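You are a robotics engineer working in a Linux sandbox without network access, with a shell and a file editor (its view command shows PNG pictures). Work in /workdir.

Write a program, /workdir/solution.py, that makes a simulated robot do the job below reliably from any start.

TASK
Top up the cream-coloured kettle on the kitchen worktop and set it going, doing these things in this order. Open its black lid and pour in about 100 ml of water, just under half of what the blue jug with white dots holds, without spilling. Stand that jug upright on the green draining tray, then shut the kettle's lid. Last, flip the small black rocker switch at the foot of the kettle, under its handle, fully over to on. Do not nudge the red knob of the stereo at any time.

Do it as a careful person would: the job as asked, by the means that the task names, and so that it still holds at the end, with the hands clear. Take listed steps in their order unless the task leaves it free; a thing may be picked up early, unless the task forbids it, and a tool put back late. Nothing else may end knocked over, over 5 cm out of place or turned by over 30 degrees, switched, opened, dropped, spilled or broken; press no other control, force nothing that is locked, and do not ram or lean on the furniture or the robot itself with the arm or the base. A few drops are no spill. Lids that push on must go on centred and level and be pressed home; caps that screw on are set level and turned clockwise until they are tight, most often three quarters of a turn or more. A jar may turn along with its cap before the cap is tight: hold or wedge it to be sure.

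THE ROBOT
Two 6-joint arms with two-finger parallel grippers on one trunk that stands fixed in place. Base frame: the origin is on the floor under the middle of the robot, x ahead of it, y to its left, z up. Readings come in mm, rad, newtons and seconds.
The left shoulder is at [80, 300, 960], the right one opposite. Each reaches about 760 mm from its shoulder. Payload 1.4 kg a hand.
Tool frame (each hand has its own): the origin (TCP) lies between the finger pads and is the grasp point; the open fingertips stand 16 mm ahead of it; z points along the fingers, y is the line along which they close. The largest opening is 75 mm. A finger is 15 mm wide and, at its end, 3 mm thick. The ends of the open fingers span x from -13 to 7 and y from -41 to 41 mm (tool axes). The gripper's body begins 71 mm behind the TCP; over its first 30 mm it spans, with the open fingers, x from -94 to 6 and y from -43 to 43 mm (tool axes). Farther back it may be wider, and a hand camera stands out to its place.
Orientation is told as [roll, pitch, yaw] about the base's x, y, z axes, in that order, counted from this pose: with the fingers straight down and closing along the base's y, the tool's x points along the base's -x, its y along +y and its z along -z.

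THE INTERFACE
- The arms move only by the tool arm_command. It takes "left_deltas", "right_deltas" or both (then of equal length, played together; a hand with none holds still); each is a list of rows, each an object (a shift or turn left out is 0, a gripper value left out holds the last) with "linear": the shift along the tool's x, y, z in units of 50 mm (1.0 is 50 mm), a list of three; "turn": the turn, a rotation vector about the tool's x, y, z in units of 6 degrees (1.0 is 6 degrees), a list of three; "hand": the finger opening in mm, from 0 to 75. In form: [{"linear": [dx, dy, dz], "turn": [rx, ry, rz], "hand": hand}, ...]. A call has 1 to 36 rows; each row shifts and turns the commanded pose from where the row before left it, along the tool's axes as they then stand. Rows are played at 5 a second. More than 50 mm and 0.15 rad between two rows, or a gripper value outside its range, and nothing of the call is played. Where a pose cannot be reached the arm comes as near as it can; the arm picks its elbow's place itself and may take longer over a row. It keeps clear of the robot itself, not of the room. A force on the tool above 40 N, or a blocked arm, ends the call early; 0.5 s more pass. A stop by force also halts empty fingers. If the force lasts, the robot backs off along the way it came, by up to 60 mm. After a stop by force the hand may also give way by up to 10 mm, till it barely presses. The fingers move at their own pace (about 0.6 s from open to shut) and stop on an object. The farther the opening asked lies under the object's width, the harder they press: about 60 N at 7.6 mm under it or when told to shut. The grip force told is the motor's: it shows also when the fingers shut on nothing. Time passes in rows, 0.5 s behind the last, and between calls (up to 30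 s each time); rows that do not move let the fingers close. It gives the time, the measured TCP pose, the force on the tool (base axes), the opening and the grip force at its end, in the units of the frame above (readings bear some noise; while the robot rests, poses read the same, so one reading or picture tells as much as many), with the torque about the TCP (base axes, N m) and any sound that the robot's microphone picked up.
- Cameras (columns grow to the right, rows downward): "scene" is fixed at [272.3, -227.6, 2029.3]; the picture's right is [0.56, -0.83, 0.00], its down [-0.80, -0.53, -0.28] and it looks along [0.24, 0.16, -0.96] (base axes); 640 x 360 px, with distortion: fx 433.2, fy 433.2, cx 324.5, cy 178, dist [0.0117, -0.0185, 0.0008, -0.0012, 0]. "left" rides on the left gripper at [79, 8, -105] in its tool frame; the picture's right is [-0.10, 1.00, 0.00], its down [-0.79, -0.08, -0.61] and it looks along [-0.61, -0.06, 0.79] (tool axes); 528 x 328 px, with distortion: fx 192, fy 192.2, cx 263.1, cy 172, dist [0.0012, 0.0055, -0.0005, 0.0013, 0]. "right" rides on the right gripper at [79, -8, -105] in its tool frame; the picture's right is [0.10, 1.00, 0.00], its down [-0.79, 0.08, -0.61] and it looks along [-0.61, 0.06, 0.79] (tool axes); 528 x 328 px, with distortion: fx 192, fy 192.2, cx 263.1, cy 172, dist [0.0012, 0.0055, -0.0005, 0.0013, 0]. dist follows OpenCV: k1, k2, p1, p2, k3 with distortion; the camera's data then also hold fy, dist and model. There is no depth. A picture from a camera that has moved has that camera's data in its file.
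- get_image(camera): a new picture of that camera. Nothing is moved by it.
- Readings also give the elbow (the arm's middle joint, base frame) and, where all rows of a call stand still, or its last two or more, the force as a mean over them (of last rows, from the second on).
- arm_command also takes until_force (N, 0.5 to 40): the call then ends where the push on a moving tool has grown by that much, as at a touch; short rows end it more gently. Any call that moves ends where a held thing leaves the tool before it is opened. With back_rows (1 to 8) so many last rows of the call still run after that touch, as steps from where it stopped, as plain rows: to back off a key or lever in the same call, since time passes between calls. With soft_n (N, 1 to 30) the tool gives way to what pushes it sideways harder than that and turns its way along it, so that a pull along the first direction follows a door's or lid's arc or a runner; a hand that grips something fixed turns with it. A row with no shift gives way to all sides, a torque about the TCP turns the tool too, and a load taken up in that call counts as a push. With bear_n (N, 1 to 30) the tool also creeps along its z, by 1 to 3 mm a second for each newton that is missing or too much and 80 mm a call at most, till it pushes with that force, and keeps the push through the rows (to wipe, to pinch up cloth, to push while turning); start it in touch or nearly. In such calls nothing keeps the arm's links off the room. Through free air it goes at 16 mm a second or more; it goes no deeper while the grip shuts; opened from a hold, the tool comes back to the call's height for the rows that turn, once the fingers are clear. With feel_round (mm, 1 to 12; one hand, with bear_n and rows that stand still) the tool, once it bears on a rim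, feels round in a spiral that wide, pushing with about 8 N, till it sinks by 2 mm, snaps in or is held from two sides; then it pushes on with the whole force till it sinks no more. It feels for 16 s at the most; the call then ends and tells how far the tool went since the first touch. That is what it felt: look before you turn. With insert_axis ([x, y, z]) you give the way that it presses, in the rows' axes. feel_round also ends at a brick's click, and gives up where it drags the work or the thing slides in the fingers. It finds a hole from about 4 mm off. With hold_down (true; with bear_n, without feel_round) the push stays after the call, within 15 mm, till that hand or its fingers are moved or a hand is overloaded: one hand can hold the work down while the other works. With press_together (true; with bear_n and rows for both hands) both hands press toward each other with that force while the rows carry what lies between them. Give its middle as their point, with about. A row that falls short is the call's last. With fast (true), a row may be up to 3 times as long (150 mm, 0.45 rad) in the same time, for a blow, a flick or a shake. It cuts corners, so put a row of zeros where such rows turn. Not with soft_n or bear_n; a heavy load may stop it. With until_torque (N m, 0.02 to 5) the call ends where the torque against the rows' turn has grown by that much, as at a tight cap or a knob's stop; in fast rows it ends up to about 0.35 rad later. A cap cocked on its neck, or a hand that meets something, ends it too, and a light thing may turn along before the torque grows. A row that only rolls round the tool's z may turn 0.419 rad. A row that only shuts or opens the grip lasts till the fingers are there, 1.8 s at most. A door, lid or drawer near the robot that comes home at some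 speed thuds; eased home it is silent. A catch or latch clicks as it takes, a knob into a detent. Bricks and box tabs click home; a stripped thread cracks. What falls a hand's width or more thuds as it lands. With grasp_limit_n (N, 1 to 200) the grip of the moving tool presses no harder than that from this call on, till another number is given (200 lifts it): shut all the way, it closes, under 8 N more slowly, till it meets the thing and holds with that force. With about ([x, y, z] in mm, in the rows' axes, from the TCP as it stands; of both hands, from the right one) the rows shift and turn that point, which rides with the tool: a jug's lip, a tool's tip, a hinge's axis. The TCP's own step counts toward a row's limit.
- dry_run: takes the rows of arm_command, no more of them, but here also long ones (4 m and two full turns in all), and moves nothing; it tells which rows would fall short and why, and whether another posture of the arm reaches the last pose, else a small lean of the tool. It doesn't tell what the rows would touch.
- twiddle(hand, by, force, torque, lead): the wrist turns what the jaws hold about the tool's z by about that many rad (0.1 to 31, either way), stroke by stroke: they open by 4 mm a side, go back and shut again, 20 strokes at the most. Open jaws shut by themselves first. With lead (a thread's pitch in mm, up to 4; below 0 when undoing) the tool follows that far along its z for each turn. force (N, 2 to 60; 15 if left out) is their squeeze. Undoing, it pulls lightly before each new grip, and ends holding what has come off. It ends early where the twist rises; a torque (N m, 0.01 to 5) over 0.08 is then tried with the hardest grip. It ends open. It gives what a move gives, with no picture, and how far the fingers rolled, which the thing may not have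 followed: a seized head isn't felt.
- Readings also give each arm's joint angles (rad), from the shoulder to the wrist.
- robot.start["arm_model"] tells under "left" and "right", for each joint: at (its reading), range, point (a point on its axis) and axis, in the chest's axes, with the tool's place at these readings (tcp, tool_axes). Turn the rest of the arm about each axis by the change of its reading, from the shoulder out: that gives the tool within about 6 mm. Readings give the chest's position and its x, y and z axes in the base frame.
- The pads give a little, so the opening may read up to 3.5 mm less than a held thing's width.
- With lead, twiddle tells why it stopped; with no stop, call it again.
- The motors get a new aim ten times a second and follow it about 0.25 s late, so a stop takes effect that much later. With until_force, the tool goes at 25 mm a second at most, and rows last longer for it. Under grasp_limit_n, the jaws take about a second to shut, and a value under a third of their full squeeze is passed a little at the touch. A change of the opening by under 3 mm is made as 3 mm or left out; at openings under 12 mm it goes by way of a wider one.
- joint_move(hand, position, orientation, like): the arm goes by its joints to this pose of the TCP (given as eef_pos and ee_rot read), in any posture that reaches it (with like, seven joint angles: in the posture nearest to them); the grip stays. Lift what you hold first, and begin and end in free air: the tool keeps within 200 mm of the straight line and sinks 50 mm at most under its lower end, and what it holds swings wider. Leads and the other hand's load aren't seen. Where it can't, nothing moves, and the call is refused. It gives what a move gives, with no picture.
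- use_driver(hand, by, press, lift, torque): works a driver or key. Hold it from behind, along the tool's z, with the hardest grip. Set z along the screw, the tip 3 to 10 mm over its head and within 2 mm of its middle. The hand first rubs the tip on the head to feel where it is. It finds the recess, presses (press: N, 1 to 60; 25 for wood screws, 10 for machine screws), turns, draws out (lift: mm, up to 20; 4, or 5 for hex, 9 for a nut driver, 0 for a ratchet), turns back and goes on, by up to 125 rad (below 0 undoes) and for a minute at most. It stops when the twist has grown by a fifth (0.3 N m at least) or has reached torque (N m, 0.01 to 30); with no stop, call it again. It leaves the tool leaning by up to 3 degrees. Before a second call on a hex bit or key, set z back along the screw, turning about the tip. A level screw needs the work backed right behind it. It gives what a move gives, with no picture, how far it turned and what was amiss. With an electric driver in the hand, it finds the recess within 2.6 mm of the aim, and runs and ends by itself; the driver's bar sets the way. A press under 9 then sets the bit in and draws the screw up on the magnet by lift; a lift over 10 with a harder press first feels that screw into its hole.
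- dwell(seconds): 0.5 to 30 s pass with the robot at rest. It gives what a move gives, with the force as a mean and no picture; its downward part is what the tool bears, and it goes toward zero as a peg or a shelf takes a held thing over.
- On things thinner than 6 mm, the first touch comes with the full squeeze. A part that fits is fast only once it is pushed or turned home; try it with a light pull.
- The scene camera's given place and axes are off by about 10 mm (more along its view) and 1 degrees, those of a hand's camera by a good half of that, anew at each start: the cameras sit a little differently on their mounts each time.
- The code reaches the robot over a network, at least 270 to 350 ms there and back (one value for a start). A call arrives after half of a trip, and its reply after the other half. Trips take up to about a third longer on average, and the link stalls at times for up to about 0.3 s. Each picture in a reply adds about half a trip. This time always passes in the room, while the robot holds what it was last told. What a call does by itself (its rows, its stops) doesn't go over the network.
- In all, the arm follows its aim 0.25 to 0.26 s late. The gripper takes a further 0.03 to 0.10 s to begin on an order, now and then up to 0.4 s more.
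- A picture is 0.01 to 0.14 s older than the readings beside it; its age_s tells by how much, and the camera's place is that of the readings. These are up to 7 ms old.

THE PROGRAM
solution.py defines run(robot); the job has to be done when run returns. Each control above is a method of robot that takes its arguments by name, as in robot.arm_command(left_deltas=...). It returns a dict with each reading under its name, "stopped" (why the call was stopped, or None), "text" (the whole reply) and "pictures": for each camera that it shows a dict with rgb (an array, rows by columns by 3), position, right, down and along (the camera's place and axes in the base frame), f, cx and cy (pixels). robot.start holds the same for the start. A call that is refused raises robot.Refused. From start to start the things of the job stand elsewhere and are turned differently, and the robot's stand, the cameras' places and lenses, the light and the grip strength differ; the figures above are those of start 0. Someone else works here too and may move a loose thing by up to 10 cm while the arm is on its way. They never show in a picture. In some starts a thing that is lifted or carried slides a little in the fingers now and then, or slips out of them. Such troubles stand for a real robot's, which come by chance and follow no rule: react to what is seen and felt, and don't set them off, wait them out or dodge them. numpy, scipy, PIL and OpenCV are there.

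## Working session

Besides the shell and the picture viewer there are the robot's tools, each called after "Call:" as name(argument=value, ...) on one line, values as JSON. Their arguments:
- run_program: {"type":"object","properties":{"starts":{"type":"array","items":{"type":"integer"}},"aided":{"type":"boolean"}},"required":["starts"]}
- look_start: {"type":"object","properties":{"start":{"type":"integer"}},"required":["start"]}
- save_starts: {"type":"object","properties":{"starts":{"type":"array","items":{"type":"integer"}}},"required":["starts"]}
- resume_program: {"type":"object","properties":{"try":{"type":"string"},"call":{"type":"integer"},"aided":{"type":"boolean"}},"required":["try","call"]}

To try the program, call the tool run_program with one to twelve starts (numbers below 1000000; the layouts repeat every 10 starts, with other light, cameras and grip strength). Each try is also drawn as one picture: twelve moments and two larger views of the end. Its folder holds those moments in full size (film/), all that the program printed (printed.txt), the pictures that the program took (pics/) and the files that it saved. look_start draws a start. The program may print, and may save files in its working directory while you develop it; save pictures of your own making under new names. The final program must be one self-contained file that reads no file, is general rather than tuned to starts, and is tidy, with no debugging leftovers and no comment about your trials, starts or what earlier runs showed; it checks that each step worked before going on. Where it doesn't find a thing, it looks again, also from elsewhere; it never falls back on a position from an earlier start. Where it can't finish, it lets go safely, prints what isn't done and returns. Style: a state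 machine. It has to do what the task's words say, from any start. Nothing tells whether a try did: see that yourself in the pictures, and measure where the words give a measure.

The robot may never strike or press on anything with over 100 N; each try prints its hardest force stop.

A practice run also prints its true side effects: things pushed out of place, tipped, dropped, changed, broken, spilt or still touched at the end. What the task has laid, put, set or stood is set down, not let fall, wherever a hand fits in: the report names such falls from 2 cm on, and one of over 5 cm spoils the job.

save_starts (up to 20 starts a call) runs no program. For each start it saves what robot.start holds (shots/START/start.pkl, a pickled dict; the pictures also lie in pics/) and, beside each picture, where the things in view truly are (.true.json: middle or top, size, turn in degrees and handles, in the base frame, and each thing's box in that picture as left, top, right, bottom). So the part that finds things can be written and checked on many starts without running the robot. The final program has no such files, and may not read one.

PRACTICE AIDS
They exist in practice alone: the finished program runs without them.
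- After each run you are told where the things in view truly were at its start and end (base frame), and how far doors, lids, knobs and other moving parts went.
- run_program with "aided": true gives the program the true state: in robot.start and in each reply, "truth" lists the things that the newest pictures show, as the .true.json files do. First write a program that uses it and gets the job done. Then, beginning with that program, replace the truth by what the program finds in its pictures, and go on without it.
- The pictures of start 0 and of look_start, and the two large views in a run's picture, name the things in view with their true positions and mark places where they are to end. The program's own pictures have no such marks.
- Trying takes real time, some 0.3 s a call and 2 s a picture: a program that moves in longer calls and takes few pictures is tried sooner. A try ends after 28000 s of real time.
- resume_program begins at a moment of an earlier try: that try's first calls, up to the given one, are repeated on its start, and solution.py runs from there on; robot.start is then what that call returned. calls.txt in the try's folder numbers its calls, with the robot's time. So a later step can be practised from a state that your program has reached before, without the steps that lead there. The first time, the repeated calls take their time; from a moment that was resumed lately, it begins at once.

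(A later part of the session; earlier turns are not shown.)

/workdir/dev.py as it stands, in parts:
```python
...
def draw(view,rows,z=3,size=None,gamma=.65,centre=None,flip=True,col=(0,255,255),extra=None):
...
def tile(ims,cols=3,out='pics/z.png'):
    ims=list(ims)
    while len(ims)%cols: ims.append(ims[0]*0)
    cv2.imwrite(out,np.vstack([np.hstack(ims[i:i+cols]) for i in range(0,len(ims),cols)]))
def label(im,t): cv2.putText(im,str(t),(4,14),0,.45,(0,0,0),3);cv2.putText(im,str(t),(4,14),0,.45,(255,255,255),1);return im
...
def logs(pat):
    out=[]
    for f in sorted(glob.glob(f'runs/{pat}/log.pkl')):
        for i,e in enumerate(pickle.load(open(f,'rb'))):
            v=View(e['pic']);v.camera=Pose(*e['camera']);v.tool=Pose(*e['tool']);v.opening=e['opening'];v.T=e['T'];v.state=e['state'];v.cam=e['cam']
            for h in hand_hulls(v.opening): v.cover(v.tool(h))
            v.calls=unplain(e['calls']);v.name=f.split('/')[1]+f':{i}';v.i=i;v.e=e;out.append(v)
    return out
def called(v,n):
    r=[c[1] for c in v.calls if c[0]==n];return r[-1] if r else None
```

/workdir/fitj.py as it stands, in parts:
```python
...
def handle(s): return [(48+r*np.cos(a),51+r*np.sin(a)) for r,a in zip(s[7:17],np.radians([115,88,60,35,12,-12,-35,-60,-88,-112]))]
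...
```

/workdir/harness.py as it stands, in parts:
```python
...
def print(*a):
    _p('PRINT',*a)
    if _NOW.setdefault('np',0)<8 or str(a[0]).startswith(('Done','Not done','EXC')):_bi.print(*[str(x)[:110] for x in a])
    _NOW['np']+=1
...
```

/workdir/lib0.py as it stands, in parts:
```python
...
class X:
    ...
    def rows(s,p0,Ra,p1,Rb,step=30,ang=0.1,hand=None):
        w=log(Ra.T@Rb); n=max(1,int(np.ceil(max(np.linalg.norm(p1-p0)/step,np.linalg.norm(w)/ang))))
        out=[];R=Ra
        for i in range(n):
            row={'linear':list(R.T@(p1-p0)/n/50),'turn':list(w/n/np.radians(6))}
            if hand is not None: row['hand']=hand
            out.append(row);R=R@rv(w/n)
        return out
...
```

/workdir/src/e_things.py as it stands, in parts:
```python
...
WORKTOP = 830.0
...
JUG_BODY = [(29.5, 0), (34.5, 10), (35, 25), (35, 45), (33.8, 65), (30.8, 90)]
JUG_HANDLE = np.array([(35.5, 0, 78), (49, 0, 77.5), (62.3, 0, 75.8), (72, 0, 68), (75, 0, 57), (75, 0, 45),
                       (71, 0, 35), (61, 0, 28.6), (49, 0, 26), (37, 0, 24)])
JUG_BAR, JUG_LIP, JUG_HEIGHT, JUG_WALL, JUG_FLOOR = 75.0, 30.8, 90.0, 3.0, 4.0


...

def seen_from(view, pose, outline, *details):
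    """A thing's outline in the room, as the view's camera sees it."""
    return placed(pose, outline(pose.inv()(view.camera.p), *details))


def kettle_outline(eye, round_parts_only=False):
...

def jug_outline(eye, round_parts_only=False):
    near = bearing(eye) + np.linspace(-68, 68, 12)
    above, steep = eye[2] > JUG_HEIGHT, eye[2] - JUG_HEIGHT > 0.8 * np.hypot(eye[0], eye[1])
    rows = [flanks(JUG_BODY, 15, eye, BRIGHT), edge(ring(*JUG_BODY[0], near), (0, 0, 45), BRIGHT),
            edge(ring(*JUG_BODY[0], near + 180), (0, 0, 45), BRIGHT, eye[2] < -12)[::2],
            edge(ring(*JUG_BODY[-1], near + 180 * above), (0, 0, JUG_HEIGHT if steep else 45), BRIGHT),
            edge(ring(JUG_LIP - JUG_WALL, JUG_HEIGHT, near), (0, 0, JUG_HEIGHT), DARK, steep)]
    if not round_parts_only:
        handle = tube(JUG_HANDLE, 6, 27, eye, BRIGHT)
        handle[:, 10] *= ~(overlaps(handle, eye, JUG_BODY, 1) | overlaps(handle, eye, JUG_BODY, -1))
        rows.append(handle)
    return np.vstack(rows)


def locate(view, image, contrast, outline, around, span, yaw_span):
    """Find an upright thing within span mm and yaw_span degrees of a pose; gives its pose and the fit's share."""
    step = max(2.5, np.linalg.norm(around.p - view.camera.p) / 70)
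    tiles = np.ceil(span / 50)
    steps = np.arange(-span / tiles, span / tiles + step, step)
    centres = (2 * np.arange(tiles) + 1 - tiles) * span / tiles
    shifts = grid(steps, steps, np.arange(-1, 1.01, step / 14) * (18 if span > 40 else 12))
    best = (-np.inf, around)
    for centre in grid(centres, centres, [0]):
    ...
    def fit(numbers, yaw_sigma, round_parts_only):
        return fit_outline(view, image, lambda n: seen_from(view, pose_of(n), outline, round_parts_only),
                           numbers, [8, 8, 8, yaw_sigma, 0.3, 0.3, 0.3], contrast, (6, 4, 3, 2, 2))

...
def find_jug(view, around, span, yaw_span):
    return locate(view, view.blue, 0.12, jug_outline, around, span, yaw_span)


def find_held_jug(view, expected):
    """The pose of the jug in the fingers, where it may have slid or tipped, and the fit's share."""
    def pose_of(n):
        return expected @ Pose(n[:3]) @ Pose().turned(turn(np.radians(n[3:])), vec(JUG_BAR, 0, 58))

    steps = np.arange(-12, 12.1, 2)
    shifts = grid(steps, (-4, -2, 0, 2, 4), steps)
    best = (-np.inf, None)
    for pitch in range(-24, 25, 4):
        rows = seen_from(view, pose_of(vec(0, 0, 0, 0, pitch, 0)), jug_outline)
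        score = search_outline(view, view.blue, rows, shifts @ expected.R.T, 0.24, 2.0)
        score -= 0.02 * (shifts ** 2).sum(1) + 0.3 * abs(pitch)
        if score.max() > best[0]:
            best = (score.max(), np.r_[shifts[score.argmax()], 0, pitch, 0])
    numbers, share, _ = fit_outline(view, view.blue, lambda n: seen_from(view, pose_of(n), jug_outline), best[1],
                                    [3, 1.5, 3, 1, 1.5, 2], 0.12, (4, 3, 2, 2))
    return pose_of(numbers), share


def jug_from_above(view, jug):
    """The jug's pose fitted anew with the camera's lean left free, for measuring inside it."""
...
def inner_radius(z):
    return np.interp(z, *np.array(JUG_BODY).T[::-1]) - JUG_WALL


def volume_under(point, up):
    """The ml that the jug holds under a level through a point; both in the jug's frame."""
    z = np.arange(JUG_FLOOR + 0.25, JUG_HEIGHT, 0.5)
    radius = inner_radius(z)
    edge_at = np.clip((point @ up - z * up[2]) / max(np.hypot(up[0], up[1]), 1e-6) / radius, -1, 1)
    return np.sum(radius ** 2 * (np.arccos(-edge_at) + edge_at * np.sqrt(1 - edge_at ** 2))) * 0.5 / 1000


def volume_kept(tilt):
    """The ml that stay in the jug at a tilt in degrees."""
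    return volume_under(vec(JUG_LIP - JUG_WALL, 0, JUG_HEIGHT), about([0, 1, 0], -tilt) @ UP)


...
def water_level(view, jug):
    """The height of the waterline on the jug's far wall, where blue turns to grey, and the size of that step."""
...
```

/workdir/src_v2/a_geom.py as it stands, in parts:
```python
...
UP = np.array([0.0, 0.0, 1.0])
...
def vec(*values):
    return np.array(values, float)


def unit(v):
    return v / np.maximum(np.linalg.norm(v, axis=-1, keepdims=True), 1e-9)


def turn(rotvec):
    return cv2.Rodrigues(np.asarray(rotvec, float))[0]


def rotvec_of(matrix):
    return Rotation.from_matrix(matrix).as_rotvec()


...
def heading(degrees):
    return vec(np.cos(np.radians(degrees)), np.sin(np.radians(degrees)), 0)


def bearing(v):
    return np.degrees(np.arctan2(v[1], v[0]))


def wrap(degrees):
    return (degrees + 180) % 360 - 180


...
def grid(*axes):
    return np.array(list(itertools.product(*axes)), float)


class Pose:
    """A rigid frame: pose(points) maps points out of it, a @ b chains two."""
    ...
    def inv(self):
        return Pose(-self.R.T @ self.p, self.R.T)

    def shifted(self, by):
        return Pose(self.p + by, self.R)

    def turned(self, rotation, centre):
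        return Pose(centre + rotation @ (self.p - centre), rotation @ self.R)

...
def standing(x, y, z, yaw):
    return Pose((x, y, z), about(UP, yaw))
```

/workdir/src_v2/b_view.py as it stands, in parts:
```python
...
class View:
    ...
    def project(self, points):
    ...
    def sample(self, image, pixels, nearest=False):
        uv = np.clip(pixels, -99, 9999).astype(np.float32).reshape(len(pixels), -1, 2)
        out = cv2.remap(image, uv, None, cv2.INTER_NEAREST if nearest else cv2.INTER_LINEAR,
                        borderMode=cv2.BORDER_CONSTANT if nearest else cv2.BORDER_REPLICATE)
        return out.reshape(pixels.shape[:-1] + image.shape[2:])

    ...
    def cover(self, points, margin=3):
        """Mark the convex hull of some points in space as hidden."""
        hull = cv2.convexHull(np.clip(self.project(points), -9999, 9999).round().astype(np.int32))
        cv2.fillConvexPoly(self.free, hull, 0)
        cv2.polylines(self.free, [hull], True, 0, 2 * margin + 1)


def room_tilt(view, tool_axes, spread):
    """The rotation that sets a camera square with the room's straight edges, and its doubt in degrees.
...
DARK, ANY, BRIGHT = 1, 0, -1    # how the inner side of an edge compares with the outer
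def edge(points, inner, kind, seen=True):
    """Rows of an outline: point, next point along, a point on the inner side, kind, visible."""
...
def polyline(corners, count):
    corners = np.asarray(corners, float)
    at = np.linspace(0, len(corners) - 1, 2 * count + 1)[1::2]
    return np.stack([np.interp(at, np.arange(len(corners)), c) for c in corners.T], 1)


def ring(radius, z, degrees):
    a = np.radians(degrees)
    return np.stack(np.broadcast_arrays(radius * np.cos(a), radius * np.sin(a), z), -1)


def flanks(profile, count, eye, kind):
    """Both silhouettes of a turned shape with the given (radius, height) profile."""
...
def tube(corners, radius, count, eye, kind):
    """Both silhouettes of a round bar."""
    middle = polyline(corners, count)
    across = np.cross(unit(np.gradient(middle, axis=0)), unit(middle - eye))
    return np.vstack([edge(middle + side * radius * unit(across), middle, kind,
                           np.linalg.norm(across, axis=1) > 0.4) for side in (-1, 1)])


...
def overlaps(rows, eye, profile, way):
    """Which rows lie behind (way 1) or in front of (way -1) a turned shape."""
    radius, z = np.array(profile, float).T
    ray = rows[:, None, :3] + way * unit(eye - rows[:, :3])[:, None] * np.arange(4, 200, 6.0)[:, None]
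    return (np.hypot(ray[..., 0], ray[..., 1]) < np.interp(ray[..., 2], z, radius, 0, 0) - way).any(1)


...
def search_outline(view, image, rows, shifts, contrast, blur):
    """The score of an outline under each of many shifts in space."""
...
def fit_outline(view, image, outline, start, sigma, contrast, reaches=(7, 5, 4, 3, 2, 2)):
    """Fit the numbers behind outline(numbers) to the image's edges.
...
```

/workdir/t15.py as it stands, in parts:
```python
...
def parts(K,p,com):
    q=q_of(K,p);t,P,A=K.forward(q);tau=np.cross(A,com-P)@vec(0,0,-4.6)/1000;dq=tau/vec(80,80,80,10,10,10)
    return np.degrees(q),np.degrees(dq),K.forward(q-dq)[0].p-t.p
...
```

```bash
cd /workdir && cp -r src src_v3 && python3 - <<'P'
s=open('src/e_things.py').read()
s=s.replace('''JUG_BAR, JUG_LIP, JUG_HEIGHT, JUG_WALL, JUG_FLOOR = 75.0, 30.8, 90.0, 3.0, 4.0
''','''JUG_BAR, JUG_LIP, JUG_HEIGHT, JUG_WALL, JUG_FLOOR = 75.0, 30.8, 90.0, 2.4, 7.0
# Its white dots: degrees from the handle, height, half width and half height.
JUG_DOTS = [(-40, 82, 6.5, 6.5), (-46, 52.5, 7.5, 7.5), (-37, 31, 6.7, 7.7), (-2, 84, 7, 5), (8, 58.5, 5.7, 5.7),
            (82, 81, 5.7, 5.2), (83, 56.5, 6, 3), (76, 32, 5.7, 5), (-88, 79, 6, 3.5)]
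''')
s=s.replace('''def jug_outline(eye, round_parts_only=False):
''','''def outer_radius(z):
    return np.interp(z, *np.array(JUG_BODY).T[::-1])


def dot_outline(degrees, z, half_width, half_height):
    side, up = ring(1, 0, np.arange(0, 360, 45))[:, :2].T
    radius = outer_radius(z + half_height * up)
    return edge(ring(radius, z + half_height * up, degrees + np.degrees(half_width * side / radius)),
                ring(outer_radius(z), z, degrees), DARK)


DOT_ROWS = np.vstack([dot_outline(*dot) for dot in JUG_DOTS])


def jug_outline(eye, round_parts_only=False):
''')
s=s.replace('''        rows.append(handle)
    return np.vstack(rows)


def locate''','''        dots, bar = DOT_ROWS.copy(), polyline(JUG_HANDLE, 24)
        sight = unit(eye - dots[:, :3])
        behind_handle = np.linalg.norm(np.cross(sight[:, None], bar - dots[:, None, :3]), axis=2).min(1) < 7.5
        dots[:, 10] = (np.sum(sight * unit(dots[:, :3] * [1, 1, 0]), 1) > 0.4) & ~behind_handle
        rows += [handle, dots]
    return np.vstack(rows)


def locate''')
s=s.replace('''    return np.interp(z, *np.array(JUG_BODY).T[::-1]) - JUG_WALL
''','''    return outer_radius(z) - JUG_WALL
''')
open('src/e_things.py','w').write(s)
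P
cat > t33.py <<'P'
from dev import *
import sys,time
rng=np.random.default_rng(0);t0=time.time();n=0
for s in sys.argv[1:]:
    o=[]
    for v in logs(s):
        c=[c for c in v.calls if c[0]=='find_jug'];t=v.T.get('coffee bean jug')
        if not c or t['tilt']>1 or len(o)>=13:continue
        a=c[0][2];p=vec(*t['centre'])-22.5*heading(t['yaw']);p[2]=836
        if a[1]>100: around,span,ys=a[0],250,90
        else: around,span,ys=standing(*p+rng.uniform(-10,10,3)*[1,1,.5],t['yaw']+rng.uniform(-30,30)),25,45
        if v.camera.p[2]<845: v.cover(grid([vec(*v.T['kettle']['centre'])[0]-130],v.camera.p[1]+vec(-150,150),834-vec(0,80)))
        j,sh=find_jug(v,around,span,ys);n+=1
        o.append(f"{v.i}{v.state[:2]}:{wrap(j.yaw-t['yaw']):.0f}/{sh:.2f}"+(f'!{(j.p-p).round()}' if np.abs(j.p-p).max()>16 else ''))
    print(s[4:],*o)
print((time.time()-t0)/n,volume_under(57.3*UP,UP),volume_under(24.1*UP,UP),volume_under(30.2*UP,UP),[round(volume_kept(t)) for t in (45,50,73,77)])
P
python3 t33.py 021_start{0,1,2,3,4,5,6,7,8,9,10,11}
```

```text
start0 4fi:-1/0.59 5ap:2/0.79 6fr:-1/0.62 7fr:1/0.63 8fe:2/0.64 11ga:1/0.70 12ga:0/0.70 13po:1/0.79 14po:0/0.67
start1 4fi:15/0.23![ 25.  45. -12.] 5fi:1/0.68 6ap:2/0.79 7fr:-1/0.58 8fr:-1/0.65 9fe:2/0.57 12fi:1/0.70 13ap:-1/0.71 14fr:-26/0.33 17fi:2/0.72 18ap:-0/0.68 19fr:-1/0.52 22fi:1/0.66
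start2 4fi:-11/0.45![ 39.  17. -26.] 5ap:0/0.76 8fi:-5/0.54 9ap:1/0.76 10fr:-0/0.65 11fr:-0/0.64 12fe:1/0.60 15ga:28/0.52 16ga:1/0.66 17po:28/0.26![31. 12. -9.] 18po:1/0.64
start3 21fi:-0/0.64 22ap:2/0.81 23fr:-0/0.54 24fr:-21/0.29![18.  1. -8.] 25fe:1/0.70 28ga:0/0.72 29ga:0/0.67 30po:1/0.86 31po:1/0.68
start4 4fi:11/0.37 5ap:1/0.73 6fe:0/0.65 9fi:0/0.49 10ap:2/0.71 11fr:-0/0.60 12fr:2/0.61 13fe:1/0.70 16ga:-1/0.75 17ga:-2/0.59 18po:1/0.81 19po:3/0.65 30fi:-66/0.19![126. -74. -33.]
start5 4fi:8/0.36 5fi:-6/0.62 6ap:1/0.77 7fr:1/0.75 10fi:12/0.32![-16.   0.  -2.] 11fi:-0/0.67 12ap:1/0.77 13fr:2/0.75 16fi:8/0.34 17fi:-7/0.56 18ap:1/0.75 19fr:1/0.75 22fi:-1/0.46
start6 8fi:10/0.57 9ap:3/0.72 10fe:-12/0.30 13fi:13/0.51![ 32.  12. -20.] 14ap:4/0.66 15fe:1/0.73 18fi:9/0.66![ 38.  15. -24.] 19ap:2/0.77 22fi:13/0.55![ 31.  13. -19.] 23ap:2/0.79 26fi:14/0.56![ 37.  14. -23.] 27ap:3/0.67 30fi:14/0.53![ 34.  14. -21.]
start7 11fi:-0/0.47 12ap:-1/0.65 13fe:2/0.71 20fi:4/0.53![ 62.  24. -18.] 21ap:-2/0.55 24fi:-1/0.56 25ap:1/0.65 26fe:0/0.56 29fi:-0/0.44![28. 20. -6.] 30ap:-6/0.40 33fi:-0/0.40![31. 20. -6.] 34ap:2/0.62 37fi:-1/0.40![ 41.  24. -13.]
start8 4fi:16/0.48![17. 42. -6.] 5ap:-1/0.67 8fi:3/0.16![-89. -46.  16.] 9fi:-1/0.59 10ap:1/0.79 11fr:-0/0.58 12fr:-20/0.36![20. 15.  9.] 13fe:14/0.35![11. 20. 14.] 16ga:34/0.28 17ga:-3/0.32 18ga:-2/0.42 19po:1/0.76 20po:-19/0.34
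start9 4fi:11/0.35 5fi:-0/0.71 6ap:1/0.80 7fe:0/0.65 10fi:7/0.39 11ap:1/0.68 12fr:-0/0.46 13fr:-0/0.63 14fe:2/0.62 17ga:32/0.55 18ga:1/0.66 19po:1/0.79 20po:1/0.67
start10 4fi:-1/0.58 5ap:2/0.78 6fr:0/0.58 7fr:1/0.65 8fe:2/0.69 11ga:1/0.73 12ga:-13/0.24![ 21. -16. -34.] 13po:2/0.79 14po:-2/0.70
start11 4fi:16/0.22![16. 43. -5.] 5fi:-0/0.49 6ap:-13/0.30 7fr:0/0.56 8fr:2/0.56 9fe:1/0.69 12ga:1/0.84 13ga:1/0.66 14po:4/0.78 15po:-17/0.35
0.41973223274560284 166.1386722049312 55.24644728460757 75.27558856259598 [176, 158, 56, 41]
```

```bash
cd /workdir && python3 - <<'P'
s=open('src/e_things.py').read()
a=s.index('def locate(');b=s.index('def find_held_jug')
s=s[:a]+'''def best_match(view, image, contrast, outline, poses, span, height_span):
    """The best of some poses, each shifted by up to span mm sideways and height_span mm up or down."""
    step = max(2.0, np.linalg.norm(poses[0].p - view.camera.p) / 90)
    across, upward = (step * np.arange(-np.ceil(s / step), s / step + 1) for s in (span, height_span))
    shifts = grid(across, across, upward)
    scores = np.array([search_outline(view, image, seen_from(view, pose, outline), shifts, 2 * contrast, 1.7)
                       for pose in poses]) - 3 * ((shifts / [span, span, height_span]) ** 2).sum(1)
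    which, shift = np.unravel_index(scores.argmax(), scores.shape)
    return poses[which].shifted(shifts[shift])


def locate(view, image, contrast, outline, around, span, yaw_span):
    """Find an upright thing within span mm and yaw_span degrees of a pose; gives its pose and the fit's share."""
    yaws = 7 * np.arange(-(yaw_span // 7), yaw_span // 7 + 1)
    start = best_match(view, image, contrast, outline, [around @ standing(0, 0, 0, yaw) for yaw in yaws], span, 14)

    def pose_of(n):
        return Pose().turned(turn(np.radians(n[4:])), view.camera.p) @ standing(*n[:4])

    numbers, share, _ = fit_outline(view, image, lambda n: seen_from(view, pose_of(n), outline),
                                    np.r_[start.p, start.yaw, 0, 0, 0], [8, 8, 8, 4, 0.3, 0.3, 0.3], contrast,
                                    (4, 3, 3, 2, 2))
    return standing(*pose_of(numbers).p, numbers[3]), share


def find_kettle(view, around, span, yaw_span):
    return locate(view, view.light, 0.08, kettle_outline, around, span, yaw_span)


def find_jug(view, around, span, yaw_span):
    return locate(view, view.blue, 0.12, jug_outline, around, span, yaw_span)


def spot_kettle(view):
    """Roughly where on the worktop the kettle stands, from its round parts."""
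    tiles = [standing(x, y, WORKTOP + 5, -90) for x, y in grid(np.arange(550, 751, 100), np.arange(-50, 351, 100))]
    return best_match(view, view.light, 0.08, lambda eye: kettle_outline(eye, True), tiles, 50, 14)


def spot_jug(view, height):
    """Roughly where on the worktop the jug stands: at its bluest place."""
    places = grid(np.arange(480, 860, 4), np.arange(-550, 350, 4), [height]).reshape(-1, 25, 3)
    blueness = view.sample(cv2.GaussianBlur(view.blue * view.free, (0, 0), 6), view.project(places + 45 * UP))
    return standing(*places.reshape(-1, 3)[blueness.argmax()], 180)


'''+s[b:]
s=s.replace('''def jug_outline(eye, round_parts_only=False):''','def jug_outline(eye):')
a=s.index('    rows = [flanks(JUG_BODY');b=s.index('def best_match')
s=s[:a]+'''    handle = tube(JUG_HANDLE, 6, 27, eye, BRIGHT)
    handle[:, 10] *= ~(overlaps(handle, eye, JUG_BODY, 1) | overlaps(handle, eye, JUG_BODY, -1))
    dots, sight = DOT_ROWS.copy(), unit(eye - DOT_ROWS[:, :3])
    off_handle = np.linalg.norm(np.cross(sight[:, None], polyline(JUG_HANDLE, 24) - dots[:, None, :3]), axis=2).min(1)
    dots[:, 10] = (np.sum(sight * unit(dots[:, :3] * [1, 1, 0]), 1) > 0.4) & (off_handle > 7.5)
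    return np.vstack([
        flanks(JUG_BODY, 15, eye, BRIGHT), edge(ring(*JUG_BODY[0], near), (0, 0, 45), BRIGHT),
        edge(ring(*JUG_BODY[0], near + 180), (0, 0, 45), BRIGHT, eye[2] < -12)[::2],
        edge(ring(*JUG_BODY[-1], near + 180 * above), (0, 0, JUG_HEIGHT if steep else 45), BRIGHT),
        edge(ring(JUG_LIP - JUG_WALL, JUG_HEIGHT, near), (0, 0, JUG_HEIGHT), DARK, steep), handle, dots])


'''+s[b:]
s=s.replace('''def seen_from(view, pose, outline, *details):''','def seen_from(view, pose, outline):').replace("outline(pose.inv()(view.camera.p), *details))","outline(pose.inv()(view.camera.p)))")
open('src/e_things.py','w').write(s)
t=open('t33.py').read().replace("around,span,ys=a[0],250,90","around,span,ys=spot_jug(v,called(v,'find_kettle')[0].p[2]),30,70")
open('t33.py','w').write(t)
P
python3 t33.py 021_start{0,1,2,3,4,5,6,7,8,9,10,11}
```

```text
start0 4fi:-1/0.59 5ap:1/0.75 6fr:-0/0.64 7fr:1/0.63 8fe:2/0.64 11ga:39/0.43 12ga:0/0.69 13po:3/0.74 14po:0/0.69
start1 4fi:-4/0.55 5fi:1/0.67 6ap:2/0.79 7fr:-1/0.60 8fr:-1/0.62 9fe:6/0.41![12. 19.  6.] 12fi:4/0.73 13ap:-0/0.72 14fr:-1/0.51 17fi:3/0.72 18ap:1/0.71 19fr:-2/0.53 22fi:3/0.68![16. 15. -3.]
start2 4fi:-2/0.47 5ap:1/0.76 8fi:-1/0.49 9ap:0/0.76 10fr:-0/0.64 11fr:1/0.62 12fe:-0/0.66 15ga:27/0.52 16ga:1/0.67 17po:4/0.73 18po:1/0.61
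start3 21fi:-1/0.64 22ap:3/0.81 23fr:-0/0.53 24fr:-0/0.74 25fe:2/0.70 28ga:1/0.72 29ga:-3/0.57 30po:2/0.84 31po:1/0.70
start4 4fi:-2/0.46 5ap:2/0.73 6fe:0/0.67 9fi:-0/0.50 10ap:2/0.69 11fr:-0/0.61 12fr:2/0.61 13fe:2/0.69 16ga:-1/0.60 17ga:0/0.63 18po:9/0.58 19po:2/0.65 30fi:2/0.02![ 206. -183.  -24.]
start5 4fi:-1/0.46 5fi:-12/0.59 6ap:2/0.77 7fr:1/0.77 10fi:-1/0.45 11fi:-1/0.66 12ap:2/0.77 13fr:2/0.75 16fi:-1/0.47 17fi:-7/0.54 18ap:2/0.77 19fr:1/0.73 22fi:-1/0.47
start6 8fi:5/0.71 9ap:2/0.73 10fe:1/0.68 13fi:-30/0.59 14ap:4/0.66 15fe:1/0.72 18fi:9/0.50 19ap:4/0.74 22fi:9/0.56 23ap:3/0.74 26fi:9/0.54 27ap:4/0.67 30fi:9/0.52
start7 11fi:-3/0.40![29. 15. -2.] 12ap:2/0.73 13fe:1/0.70 20fi:-1/0.48![ 42.  18. -11.] 21ap:-4/0.53 24fi:-0/0.54 25ap:1/0.63 26fe:0/0.57 29fi:0/0.45 30ap:-6/0.41 33fi:1/0.36 34ap:-5/0.39 37fi:-0/0.46
start8 4fi:18/0.51![-30.   2.  20.] 5ap:-4/0.61 8fi:-2/0.38 9fi:-0/0.60 10ap:0/0.77 11fr:-0/0.58 12fr:-1/0.62 13fe:2/0.62 16ga:36/0.20 17ga:-5/0.32 18ga:-2/0.37 19po:2/0.71 20po:-0/0.67
start9 4fi:-1/0.52 5fi:-4/0.66 6ap:1/0.80 7fe:0/0.65 10fi:-0/0.48 11ap:1/0.69 12fr:-0/0.48 13fr:-1/0.63 14fe:3/0.61 17ga:29/0.58 18ga:-3/0.61 19po:2/0.77 20po:1/0.62
start10 4fi:-1/0.58 5ap:2/0.77 6fr:-0/0.58 7fr:2/0.64 8fe:5/0.60 11ga:0/0.73 12ga:-5/0.56 13po:3/0.75 14po:-2/0.70
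start11 4fi:-4/0.32 5fi:-0/0.50 6ap:2/0.70 7fr:-0/0.56 8fr:3/0.54 9fe:1/0.68 12ga:1/0.84 13ga:1/0.66 14po:3/0.81 15po:0/0.70
0.8508306167108549 166.1386722049312 55.24644728460757 75.27558856259598 [176, 158, 56, 41]
```

```bash
cd /workdir && cat > t34.py <<'P'
from dev import *
import sys
ims=[]
for a in sys.argv[1:]:
    s,i=a.split(':');v=logs(s if '_' in s else f'021_start{s}')[int(i)]
    r=called(v,'find_jug') or called(v,'find_held_jug');t=v.T['coffee bean jug']
    j,sh=find_jug(v,standing(*r[0].p,t['yaw']),15,8)
    ims.append(label(draw(v,seen_from(v,j,jug_outline),z=3,size=(112,120)),f"{a} {v.state} {wrap(j.yaw-t['yaw']):.0f} {sh:.2f}"))
tile(ims,4)
P
python3 t34.py 0:5 0:8 1:9 1:14 7:21 8:17 9:12 0:14
```

```text
(no output)
```

View /workdir/pics/z.png

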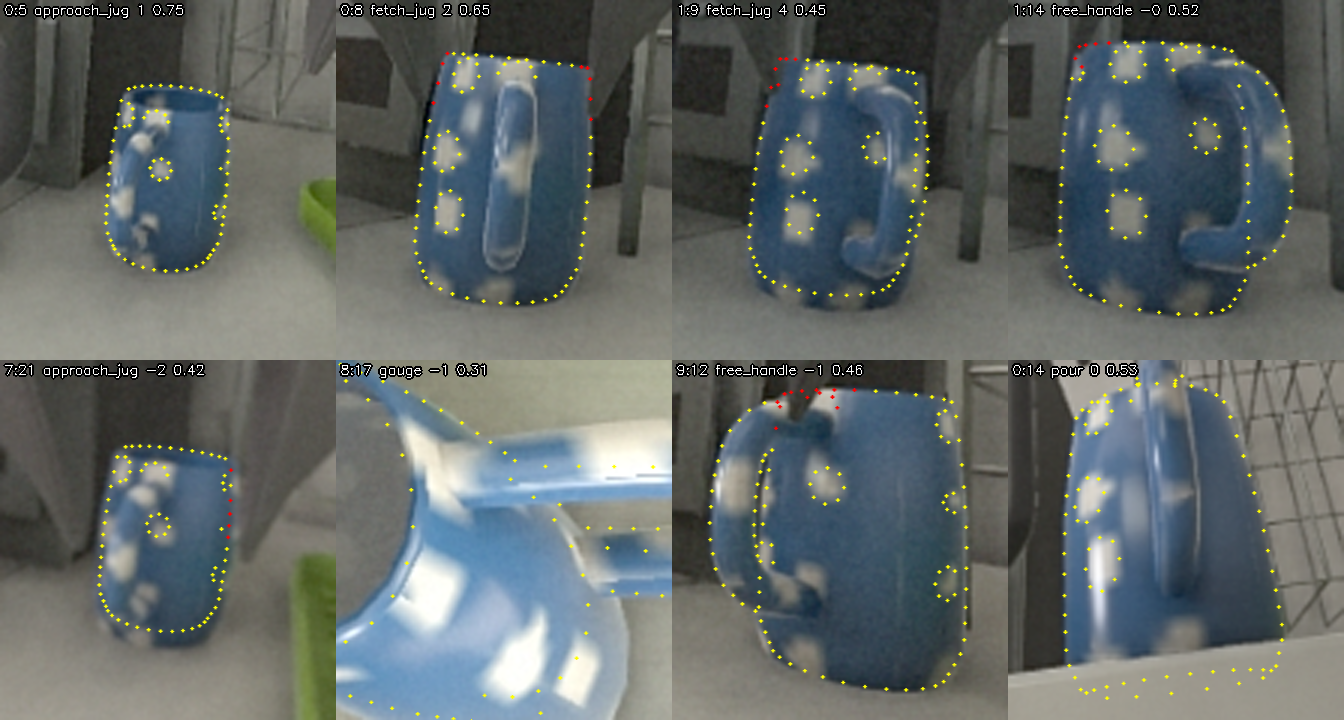

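```bash
cd /workdir && python3 - <<'P'
s=open('src/e_things.py').read()
a=s.index('    numbers, share, _ = fit_outline(view, image, lambda n: seen_from(view, pose_of(n), outline),');b=s.index('def find_kettle')
s=s[:a]+'''    sight = start.p + 45 * UP - view.camera.p
    numbers, share, _ = max((fit_outline(view, image, lambda n: seen_from(view, pose_of(n), outline),
                                         np.r_[start.p + farther * sight, start.yaw, 0, 0, 0],
                                         [8, 8, 8, 4, 0.3, 0.3, 0.3], contrast, (6, 4, 3, 2, 2))
                             for farther in (0, -0.06, 0.06)), key=lambda fit: fit[1])
    return standing(*pose_of(numbers).p, numbers[3]), share


'''+s[b:]
s=s.replace('''(-88, 79, 6, 3.5)]''','''(-88, 79, 6, 3.5)]
JUG_FOOT_DOTS = vec(-42, -1, 80)''')
s=s.replace('''        flanks(JUG_BODY, 15, eye, BRIGHT), edge(ring(*JUG_BODY[0], near), (0, 0, 45), BRIGHT),''','''        flanks(JUG_BODY, 15, eye, BRIGHT),
        edge(ring(*JUG_BODY[0], near), (0, 0, 45), BRIGHT, np.abs(near[:, None] - JUG_FOOT_DOTS).min(1) > 11),''')
open('src/e_things.py','w').write(s)
t=open('t33.py').read().replace("else: around","elif v.state=='gauge': around,span,ys=standing(*p+rng.uniform(-10,10,3)*[1,1,.5],t['yaw']+rng.uniform(-5,5)),30,8\n        else: around").replace("p[2]=836","p[2]=836+10*('t7' in s or 't8' in s)")
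open('t33.py','w').write(t)
P
python3 t33.py 021_start{0,1,2,3,4,5,6,7,8,9,10,11}
```

```text
start0 4fi:-0/0.61 5ap:1/0.77 6fr:-1/0.67 7fr:1/0.69 8fe:1/0.71 11ga:-0/0.78 12ga:0/0.72 13po:1/0.79 14po:0/0.69
start1 4fi:-4/0.56 5fi:1/0.70 6ap:2/0.83 7fr:-1/0.60 8fr:-1/0.67 9fe:1/0.64 12fi:2/0.73 13ap:-0/0.75 14fr:-1/0.54 17fi:2/0.73 18ap:1/0.72 19fr:-2/0.56 22fi:3/0.69![16. 15. -3.]
start2 4fi:-5/0.49![ 16.   5. -14.] 5ap:1/0.80 8fi:-4/0.53 9ap:0/0.78 10fr:-0/0.67 11fr:0/0.71 12fe:5/0.58 15ga:-3/0.69 16ga:-2/0.55 17po:3/0.81 18po:1/0.63
start3 21fi:-1/0.67 22ap:3/0.85 23fr:-1/0.56 24fr:0/0.79 25fe:2/0.74 28ga:-5/0.73 29ga:0/0.71 30po:2/0.84 31po:1/0.72
start4 4fi:1/0.49 5ap:2/0.75 6fe:0/0.69 9fi:-0/0.52 10ap:2/0.73 11fr:-0/0.63 12fr:2/0.65 13fe:2/0.73 16ga:-7/0.74 17ga:-2/0.62![  9.  -4. -16.] 18po:4/0.80 19po:2/0.65 30fi:2/0.02![ 216. -166.  -41.]
start5 4fi:-1/0.47 5fi:-1/0.72 6ap:2/0.81 7fr:1/0.80 10fi:-1/0.48 11fi:-0/0.69 12ap:2/0.79 13fr:2/0.79 16fi:0/0.50 17fi:-9/0.57 18ap:2/0.80 19fr:1/0.78 22fi:-1/0.49
start6 8fi:5/0.71 9ap:2/0.81 10fe:0/0.70 13fi:4/0.64 14ap:3/0.70 15fe:1/0.74 18fi:8/0.67![ 32.  12. -21.] 19ap:2/0.81 22fi:5/0.60![-18.  -8.   2.] 23ap:3/0.75 26fi:4/0.62![-16.  -8.  -0.] 27ap:4/0.70 30fi:5/0.60![-18.  -8.   2.]
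start7 11fi:-0/0.48 12ap:2/0.75 13fe:1/0.77 20fi:-1/0.50![ 41.  17. -21.] 21ap:0/0.60 24fi:0/0.57 25ap:1/0.68 26fe:0/0.58 29fi:0/0.45 30ap:2/0.69 33fi:-0/0.49 34ap:2/0.64 37fi:-1/0.44
start8 4fi:18/0.55![-30.   3.  10.] 5ap:-1/0.72 8fi:-3/0.61![ 17.  12. -12.] 9fi:-1/0.62 10ap:0/0.77 11fr:-0/0.61 12fr:-1/0.68 13fe:2/0.66 16ga:6/0.46 17ga:-1/0.32 18ga:-2/0.38 19po:2/0.81![  8.   5. -18.] 20po:-0/0.67![  8.   3. -22.]
start9 4fi:-1/0.53 5fi:-1/0.72 6ap:1/0.82 7fe:0/0.68 10fi:-1/0.51 11ap:1/0.72 12fr:-0/0.50 13fr:-1/0.66 14fe:3/0.65 17ga:0/0.75 18ga:1/0.70 19po:2/0.80 20po:1/0.65
start10 4fi:1/0.59 5ap:2/0.81 6fr:-0/0.62 7fr:2/0.67 8fe:3/0.74 11ga:-6/0.73 12ga:-3/0.59 13po:4/0.80 14po:1/0.70
start11 4fi:-6/0.35![19. 15. -5.] 5fi:2/0.53![-16.  -0.   6.] 6ap:2/0.75 7fr:-0/0.58 8fr:2/0.58 9fe:1/0.72 12ga:1/0.84 13ga:1/0.69 14po:3/0.82 15po:-0/0.70
0.7491059354740939 166.1386722049312 55.24644728460757 75.27558856259598 [176, 158, 56, 41]
```

```bash
cd /workdir && cat > t35.py <<'P'
from dev import *
import sys
rng=np.random.default_rng(0)
full=jug_outline
def plain(eye): return full(eye)[:-len(DOT_ROWS)]
for pat in sys.argv[1:]:
  for f in sorted(glob.glob('runs/'+pat)):
    o=[]
    for v in logs(f.split('/')[1]):
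        c=[c for c in v.calls if c[0]=='find_jug']
        if v.state!='gauge' or not called(v,'water_level'):continue
        a=c[0][2];old=called(v,'jug_from_above');s=f"| old {called(v,'water_level')[0]:.1f}/{old[1]:.2f}"
        for ol in(full,plain):
            jug_outline=ol;j,sh=jug_from_above(v,find_jug(v,a[0],30,8)[0]);s+=f' {water_level(v,j)[0]:.1f}/{sh:.2f}/t{j.tilt:.0f}'
        o.append(s)
    if o:print(f[5:],*o)
P
python3 t35.py '021*' '019*' '020*'
cat > t36.py <<'P'
from dev import *
import sys
for pat in sys.argv[1:]:
  for f in sorted(glob.glob('runs/'+pat)):
    o=[]
    for v in logs(f.split('/')[1]):
        c=[c for c in v.calls if c[0]=='find_held_jug']
        if not c or len(o)>11:continue
        t=v.T['coffee bean jug'];j,sh=find_held_jug(v,c[0][2][0]);r=c[0][1]
        o.append(f"{v.cam[0]}{t['tilt']}:{r[0].tilt-t['tilt']:.0f}>{j.tilt-t['tilt']:.0f}/{sh:.2f}")
    if o:print(f[5:],*o)
P
python3 t36.py '021*' '023*'
```

```text
021_start0 | old 56.5/0.76 55.9/0.75/t0 55.9/0.75/t0 | old 56.8/0.71 56.0/0.73/t1 56.0/0.73/t1
021_start10 | old 57.2/0.83 56.3/0.76/t1 56.3/0.76/t1 | old 57.4/0.58 56.6/0.71/t1 56.6/0.71/t1
021_start11 | old 58.0/0.84 56.8/0.84/t0 56.8/0.84/t0 | old 57.1/0.62 56.9/0.70/t1 56.9/0.70/t1
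021_start2 | old 56.6/0.74 56.2/0.69/t1 56.2/0.69/t1 | old 57.0/0.67 56.3/0.70/t1 56.3/0.70/t1
021_start3 | old 57.0/0.79 55.6/0.73/t0 55.6/0.73/t0 | old 55.6/0.58 55.8/0.71/t0 55.8/0.71/t0
021_start4 | old 56.9/0.79 56.0/0.77/t0 56.0/0.77/t0 | old 55.8/0.64 54.6/0.66/t1 54.6/0.66/t1
021_start5 | old 57.7/0.91 56.1/0.84/t1 56.1/0.84/t1 | old 57.7/0.67 56.8/0.71/t1 56.8/0.71/t1
021_start8 | old 53.8/0.69 48.6/0.51/t2 48.6/0.51/t2 | old 53.9/0.41 51.9/0.37/t2 51.9/0.37/t2 | old 52.4/0.48 51.5/0.43/t1 51.5/0.43/t1
021_start9 | old 57.5/0.82 56.9/0.78/t1 56.9/0.78/t1 | old 57.1/0.63 55.6/0.64/t1 55.6/0.64/t1 | old 30.5/0.91 26.7/0.89/t2 26.7/0.89/t2 | old 29.9/0.63 29.4/0.72/t1 29.4/0.72/t1 | old 23.2/0.96 22.7/0.93/t1 22.7/0.93/t1 | old 25.1/0.71 24.5/0.74/t1 24.5/0.74/t1
019_start0 | old 56.8/0.83 56.3/0.85/t1 56.3/0.85/t1 | old 56.8/0.69 56.1/0.72/t1 56.1/0.72/t1 | old 30.2/0.73 30.1/0.74/t1 30.1/0.74/t1 | old 31.0/0.68 30.5/0.71/t1 30.5/0.71/t1
020_start0 | old 56.4/0.75 55.6/0.75/t1 55.6/0.75/t1 | old 56.8/0.73 56.1/0.75/t1 56.1/0.75/t1
021_start0 r1:0>0/0.89 r2:0>0/0.87 l26:-1>-0/0.57 l27:-17>-16/0.23 l27:-17>-17/0.22 l27:-6>-17/0.21 l26:-5>-4/0.44 l89:-5>-3/0.53 l28:-5>-5/0.42 l27:-5>-4/0.42 l90:-6>-3/0.53 l25:-5>-5/0.38
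021_start10 r0:1>1/0.85 r3:-0>-0/0.85 l24:2>-0/0.57 l29:-9>-0/0.57 l29:-8>-1/0.55 l29:-9>-1/0.56 l28:-8>-0/0.54 l28:-8>0/0.56 l92:-8>-5/0.42 l30:-6>-7/0.35 l29:-5>-5/0.37 l94:-6>-1/0.53
021_start11 r1:-0>-1/0.82 r3:-0>-0/0.77 l14:1>1/0.66 l14:-2>-0/0.56 l14:-1>-0/0.61 l14:-0>0/0.58 l14:-1>0/0.60 l14:0>1/0.60 l88:-6>-6/0.15 l88:-71>-71/0.03 l88:-71>-71/0.02 l88:-3>-3/0.11
021_start2 r1:-0>-0/0.80 r0:1>2/0.87 l23:0>0/0.56 l21:-1>-0/0.53 l21:-1>-0/0.51 l21:-1>-0/0.53 l88:4>-4/0.13 l88:-67>-67/0.01 l88:-67>-67/0.01 l88:-1>-0/0.12 l88:-67>-67/0.01 l88:-68>-68/0.01
021_start3 r1:1>0/0.86 r2:-1>-1/0.86 l4:8>7/0.40 l2:3>-0/0.55 l39:-0>-1/0.58 l76:-3>-2/0.51 l79:-2>-2/0.41 l10:-8>-4/0.58 l9:-7>-6/0.35 l9:-8>-4/0.45 l88:-5>-9/0.03 l88:-80>-80/0.03
021_start4 r1:1>1/0.80 r2:0>0/0.72 l19:1>1/0.62 l15:-7>-1/0.61 l15:-7>-2/0.56 l15:-7>-2/0.52 l15:-8>-2/0.59 l15:-8>-3/0.46 l15:-9>-2/0.55 l0:73>73/0.14 l0:7>7/0.00 l0:7>11/0.02
021_start5 r1:1>1/0.87 r3:-1>-1/0.75 l24:2>0/0.57 l20:-5>0/0.57 l21:-6>-4/0.44 l21:-11>-1/0.40 l21:-11>-2/0.31 l21:-11>-9/0.30 l85:-11>-5/0.45 l23:-10>-1/0.33 l23:-10>-10/0.23 l23:-10>-10/0.17
021_start7 r1:0>0/0.84 r1:0>0/0.65 r3:-1>-1/0.58 r7:-4>-4/0.74
021_start8 r1:0>0/0.80 r5:-4>-4/0.68 l12:-2>-2/0.49 l3:1>1/0.62 l40:2>0/0.61 l75:1>1/0.49 l77:1>1/0.57 l6:0>0/0.56 l6:1>1/0.56 l5:1>2/0.57 l5:1>2/0.57 l5:1>2/0.56
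021_start9 r1:0>1/0.75 r1:1>1/0.74 l4:0>0/0.57 l6:-3>1/0.66 l37:1>1/0.59 l73:0>0/0.60 l73:0>1/0.62 l4:1>0/0.55 l0:0>0/0.60 l3:1>-0/0.65 l58:-0>0/0.64 l77:-0>-1/0.65
023_start0 r0:2>1/0.85 r3:-0>-0/0.85 l0:2>2/0.78 l18:-0>1/0.60 l6:1>1/0.70 l0:1>2/0.85 l11:-1>2/0.88 l0:4>4/0.68 l3:1>1/0.73 l0:1>2/0.73 l1:-0>0/0.64 l1:1>1/0.81
023_start10 r1:0>0/0.83 r3:0>0/0.84 l0:1>1/0.75 l1:1>1/0.81 l12:2>2/0.89 l1:0>1/0.89 l1:0>1/0.79 l1:1>1/0.83 l1:0>0/0.77 l2:1>1/0.74 l1:1>1/0.85 l3:0>0/0.80
023_start11 r1:0>0/0.80 r3:0>0/0.80 l0:1>1/0.76 l0:1>1/0.79 l2:2>2/0.75 l0:1>1/0.73 l1:-0>-0/0.77 l0:2>2/0.76 l0:2>2/0.78 l0:1>1/0.81 l0:2>2/0.84 l0:1>1/0.75
023_start2 r1:0>0/0.78 r1:0>0/0.85 l9:-0>0/0.61 l0:1>1/0.75 l13:-3>1/0.78 l0:3>3/0.87 l24:0>1/0.69 l0:2>2/0.85 l13:0>-1/0.84 l0:1>1/0.88 l0:4>4/0.64 l12:-2>-1/0.86
```

```bash
cd /workdir && python3 - <<'P'
from dev import *
ims=[]
for s,i in((8,16),(8,17),(8,18),(9,27),(9,28),(4,17)):
    v=logs(f'021_start{s}')[i];c=[c for c in v.calls if c[0]=='find_jug'];a=c[0][2]
    j,sh=jug_from_above(v,find_jug(v,a[0],30,8)[0]);l,st=water_level(v,j)
    ex=v.project(j(ring(inner_radius(l),l,bearing(j.inv()(v.camera.p))+180+np.arange(-60,61,10))))
    ims.append(label(draw(v,seen_from(v,j,jug_outline),z=1.8,size=(250,220),gamma=1,extra=ex,flip=False),f'{s}:{i} {l:.1f} {sh:.2f} eye {j.inv()(v.camera.p).round()}'))
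tile(ims,3)
P
```

```text
(no output)
```

View /workdir/pics/z.png

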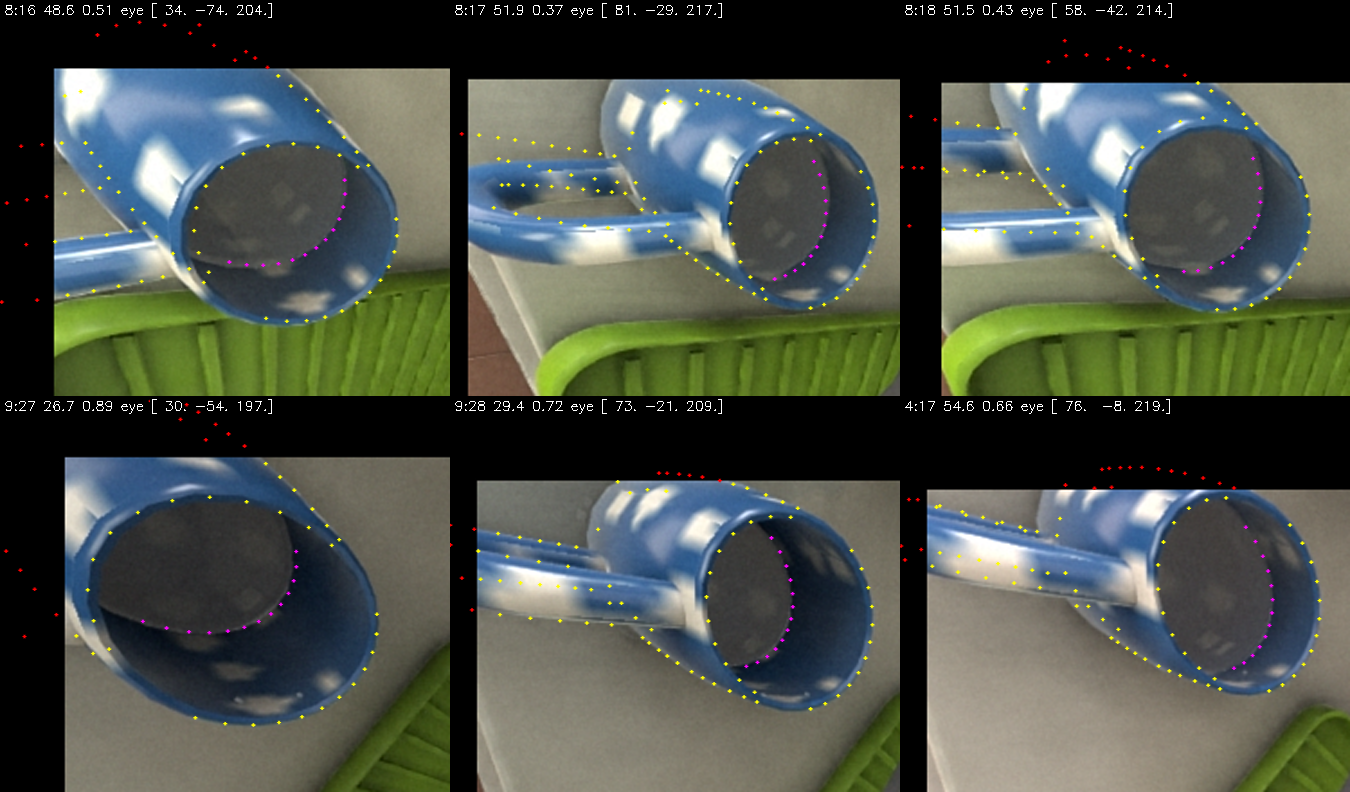

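```bash
cd /workdir && grep -E "look[0-9]+ right" runs/021_start8/log.txt | sed -n 1,16p | cut -c1-110; python3 - <<'P'
from dev import *
ims=[]
for s,i in((8,16),(8,17)):
    v=logs(f'021_start{s}')[i];ims.append(v.rgb[...,::-1])
    Q,sd=room_tilt(v,v.tool.R,vec(2,2,4));print(np.degrees(rotvec_of(Q)),sd,v.T['coffee bean jug'])
tile(ims,2)
P
```

```text
  look4 right #22 t=47.4 at [ 378.  -220.8 1058.5] flex [ 3.5  3.7 -0.7] open 74.9
  look5 right #24 t=51.8 at [513.7  28.7 998.1] flex [ 4.5  2.8 -1.9] open 74.9
  look8 right #33 t=69.7 at [ 374.4 -214.7 1055.9] flex [ 4.   3.9 -0.4] open 74.9
  look9 right #35 t=73.0 at [ 390.1  -98.  1078.6] flex [ 5.2  1.6 -1.9] open 74.9
  look10 right #37 t=76.4 at [505.9  -1.5 999.2] flex [ 4.6  2.7 -1.8] open 74.9
  look11 right #40 t=81.2 at [584.8  14.4 939.8] flex [2.9 4.8 0.8] open 32.3
  look12 right #49 t=99.7 at [595.1 -32.9 930.9] flex [2.2 4.8 1. ] open 36.1
  look13 right #53 t=105.2 at [599.9   6.6 940.9] flex [ 3.2  4.3 -0.7] open 39.9
  look14 right #59 t=117.2 at [638.9  34.1 945.3] flex [ 3.3  4.8 -0.7] open 11.0
  look15 right #62 t=124.7 at [478.6  43.9 939.8] flex [ 3.3  4.8 -0.7] open 11.0
  look16 right #72 t=145.7 at [592.5  25.7 999.9] flex [ 3.3  4.8 -0.7] open 20.1
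  look17 right #75 t=150.7 at [562.8   8.4 999.3] flex [ 3.3  4.8 -0.7] open 20.1
  look18 right #78 t=155.3 at [ 580.5   16.9 1006.2] flex [ 3.3  4.8 -0.7] open 20.1
  look36 right #144 t=282.1 at [ 376.8 -220.6 1058.2] flex [ 3.9  4.  -0.4] open 46.0
  look37 right #146 t=285.4 at [ 391.8 -101.4 1083.6] flex [ 5.1  1.5 -1.8] open 46.0
  look38 right #148 t=289.4 at [ 399.8 -339.3 1064.9] flex [ 5.1  1.5 -1.8] open 46.0
[-6.33 -1.85  3.66] 0.2228108390388412 {'name': 'coffee bean jug', 'centre': [525.0, 35.0, 875.0], 'size': [120.0, 68.0, 90.0], 'yaw': -171.0, 'tilt': 0, 'foot_top_z': [830.0, 920.0], 'handles': [[473.0, 27.0, 884.0]]}
[-6.35 -1.42 -0.82] 0.2096320555187287 {'name': 'coffee bean jug', 'centre': [525.0, 35.0, 875.0], 'size': [120.0, 68.0, 90.0], 'yaw': -171.0, 'tilt': 0, 'foot_top_z': [830.0, 920.0], 'handles': [[473.0, 27.0, 884.0]]}
```

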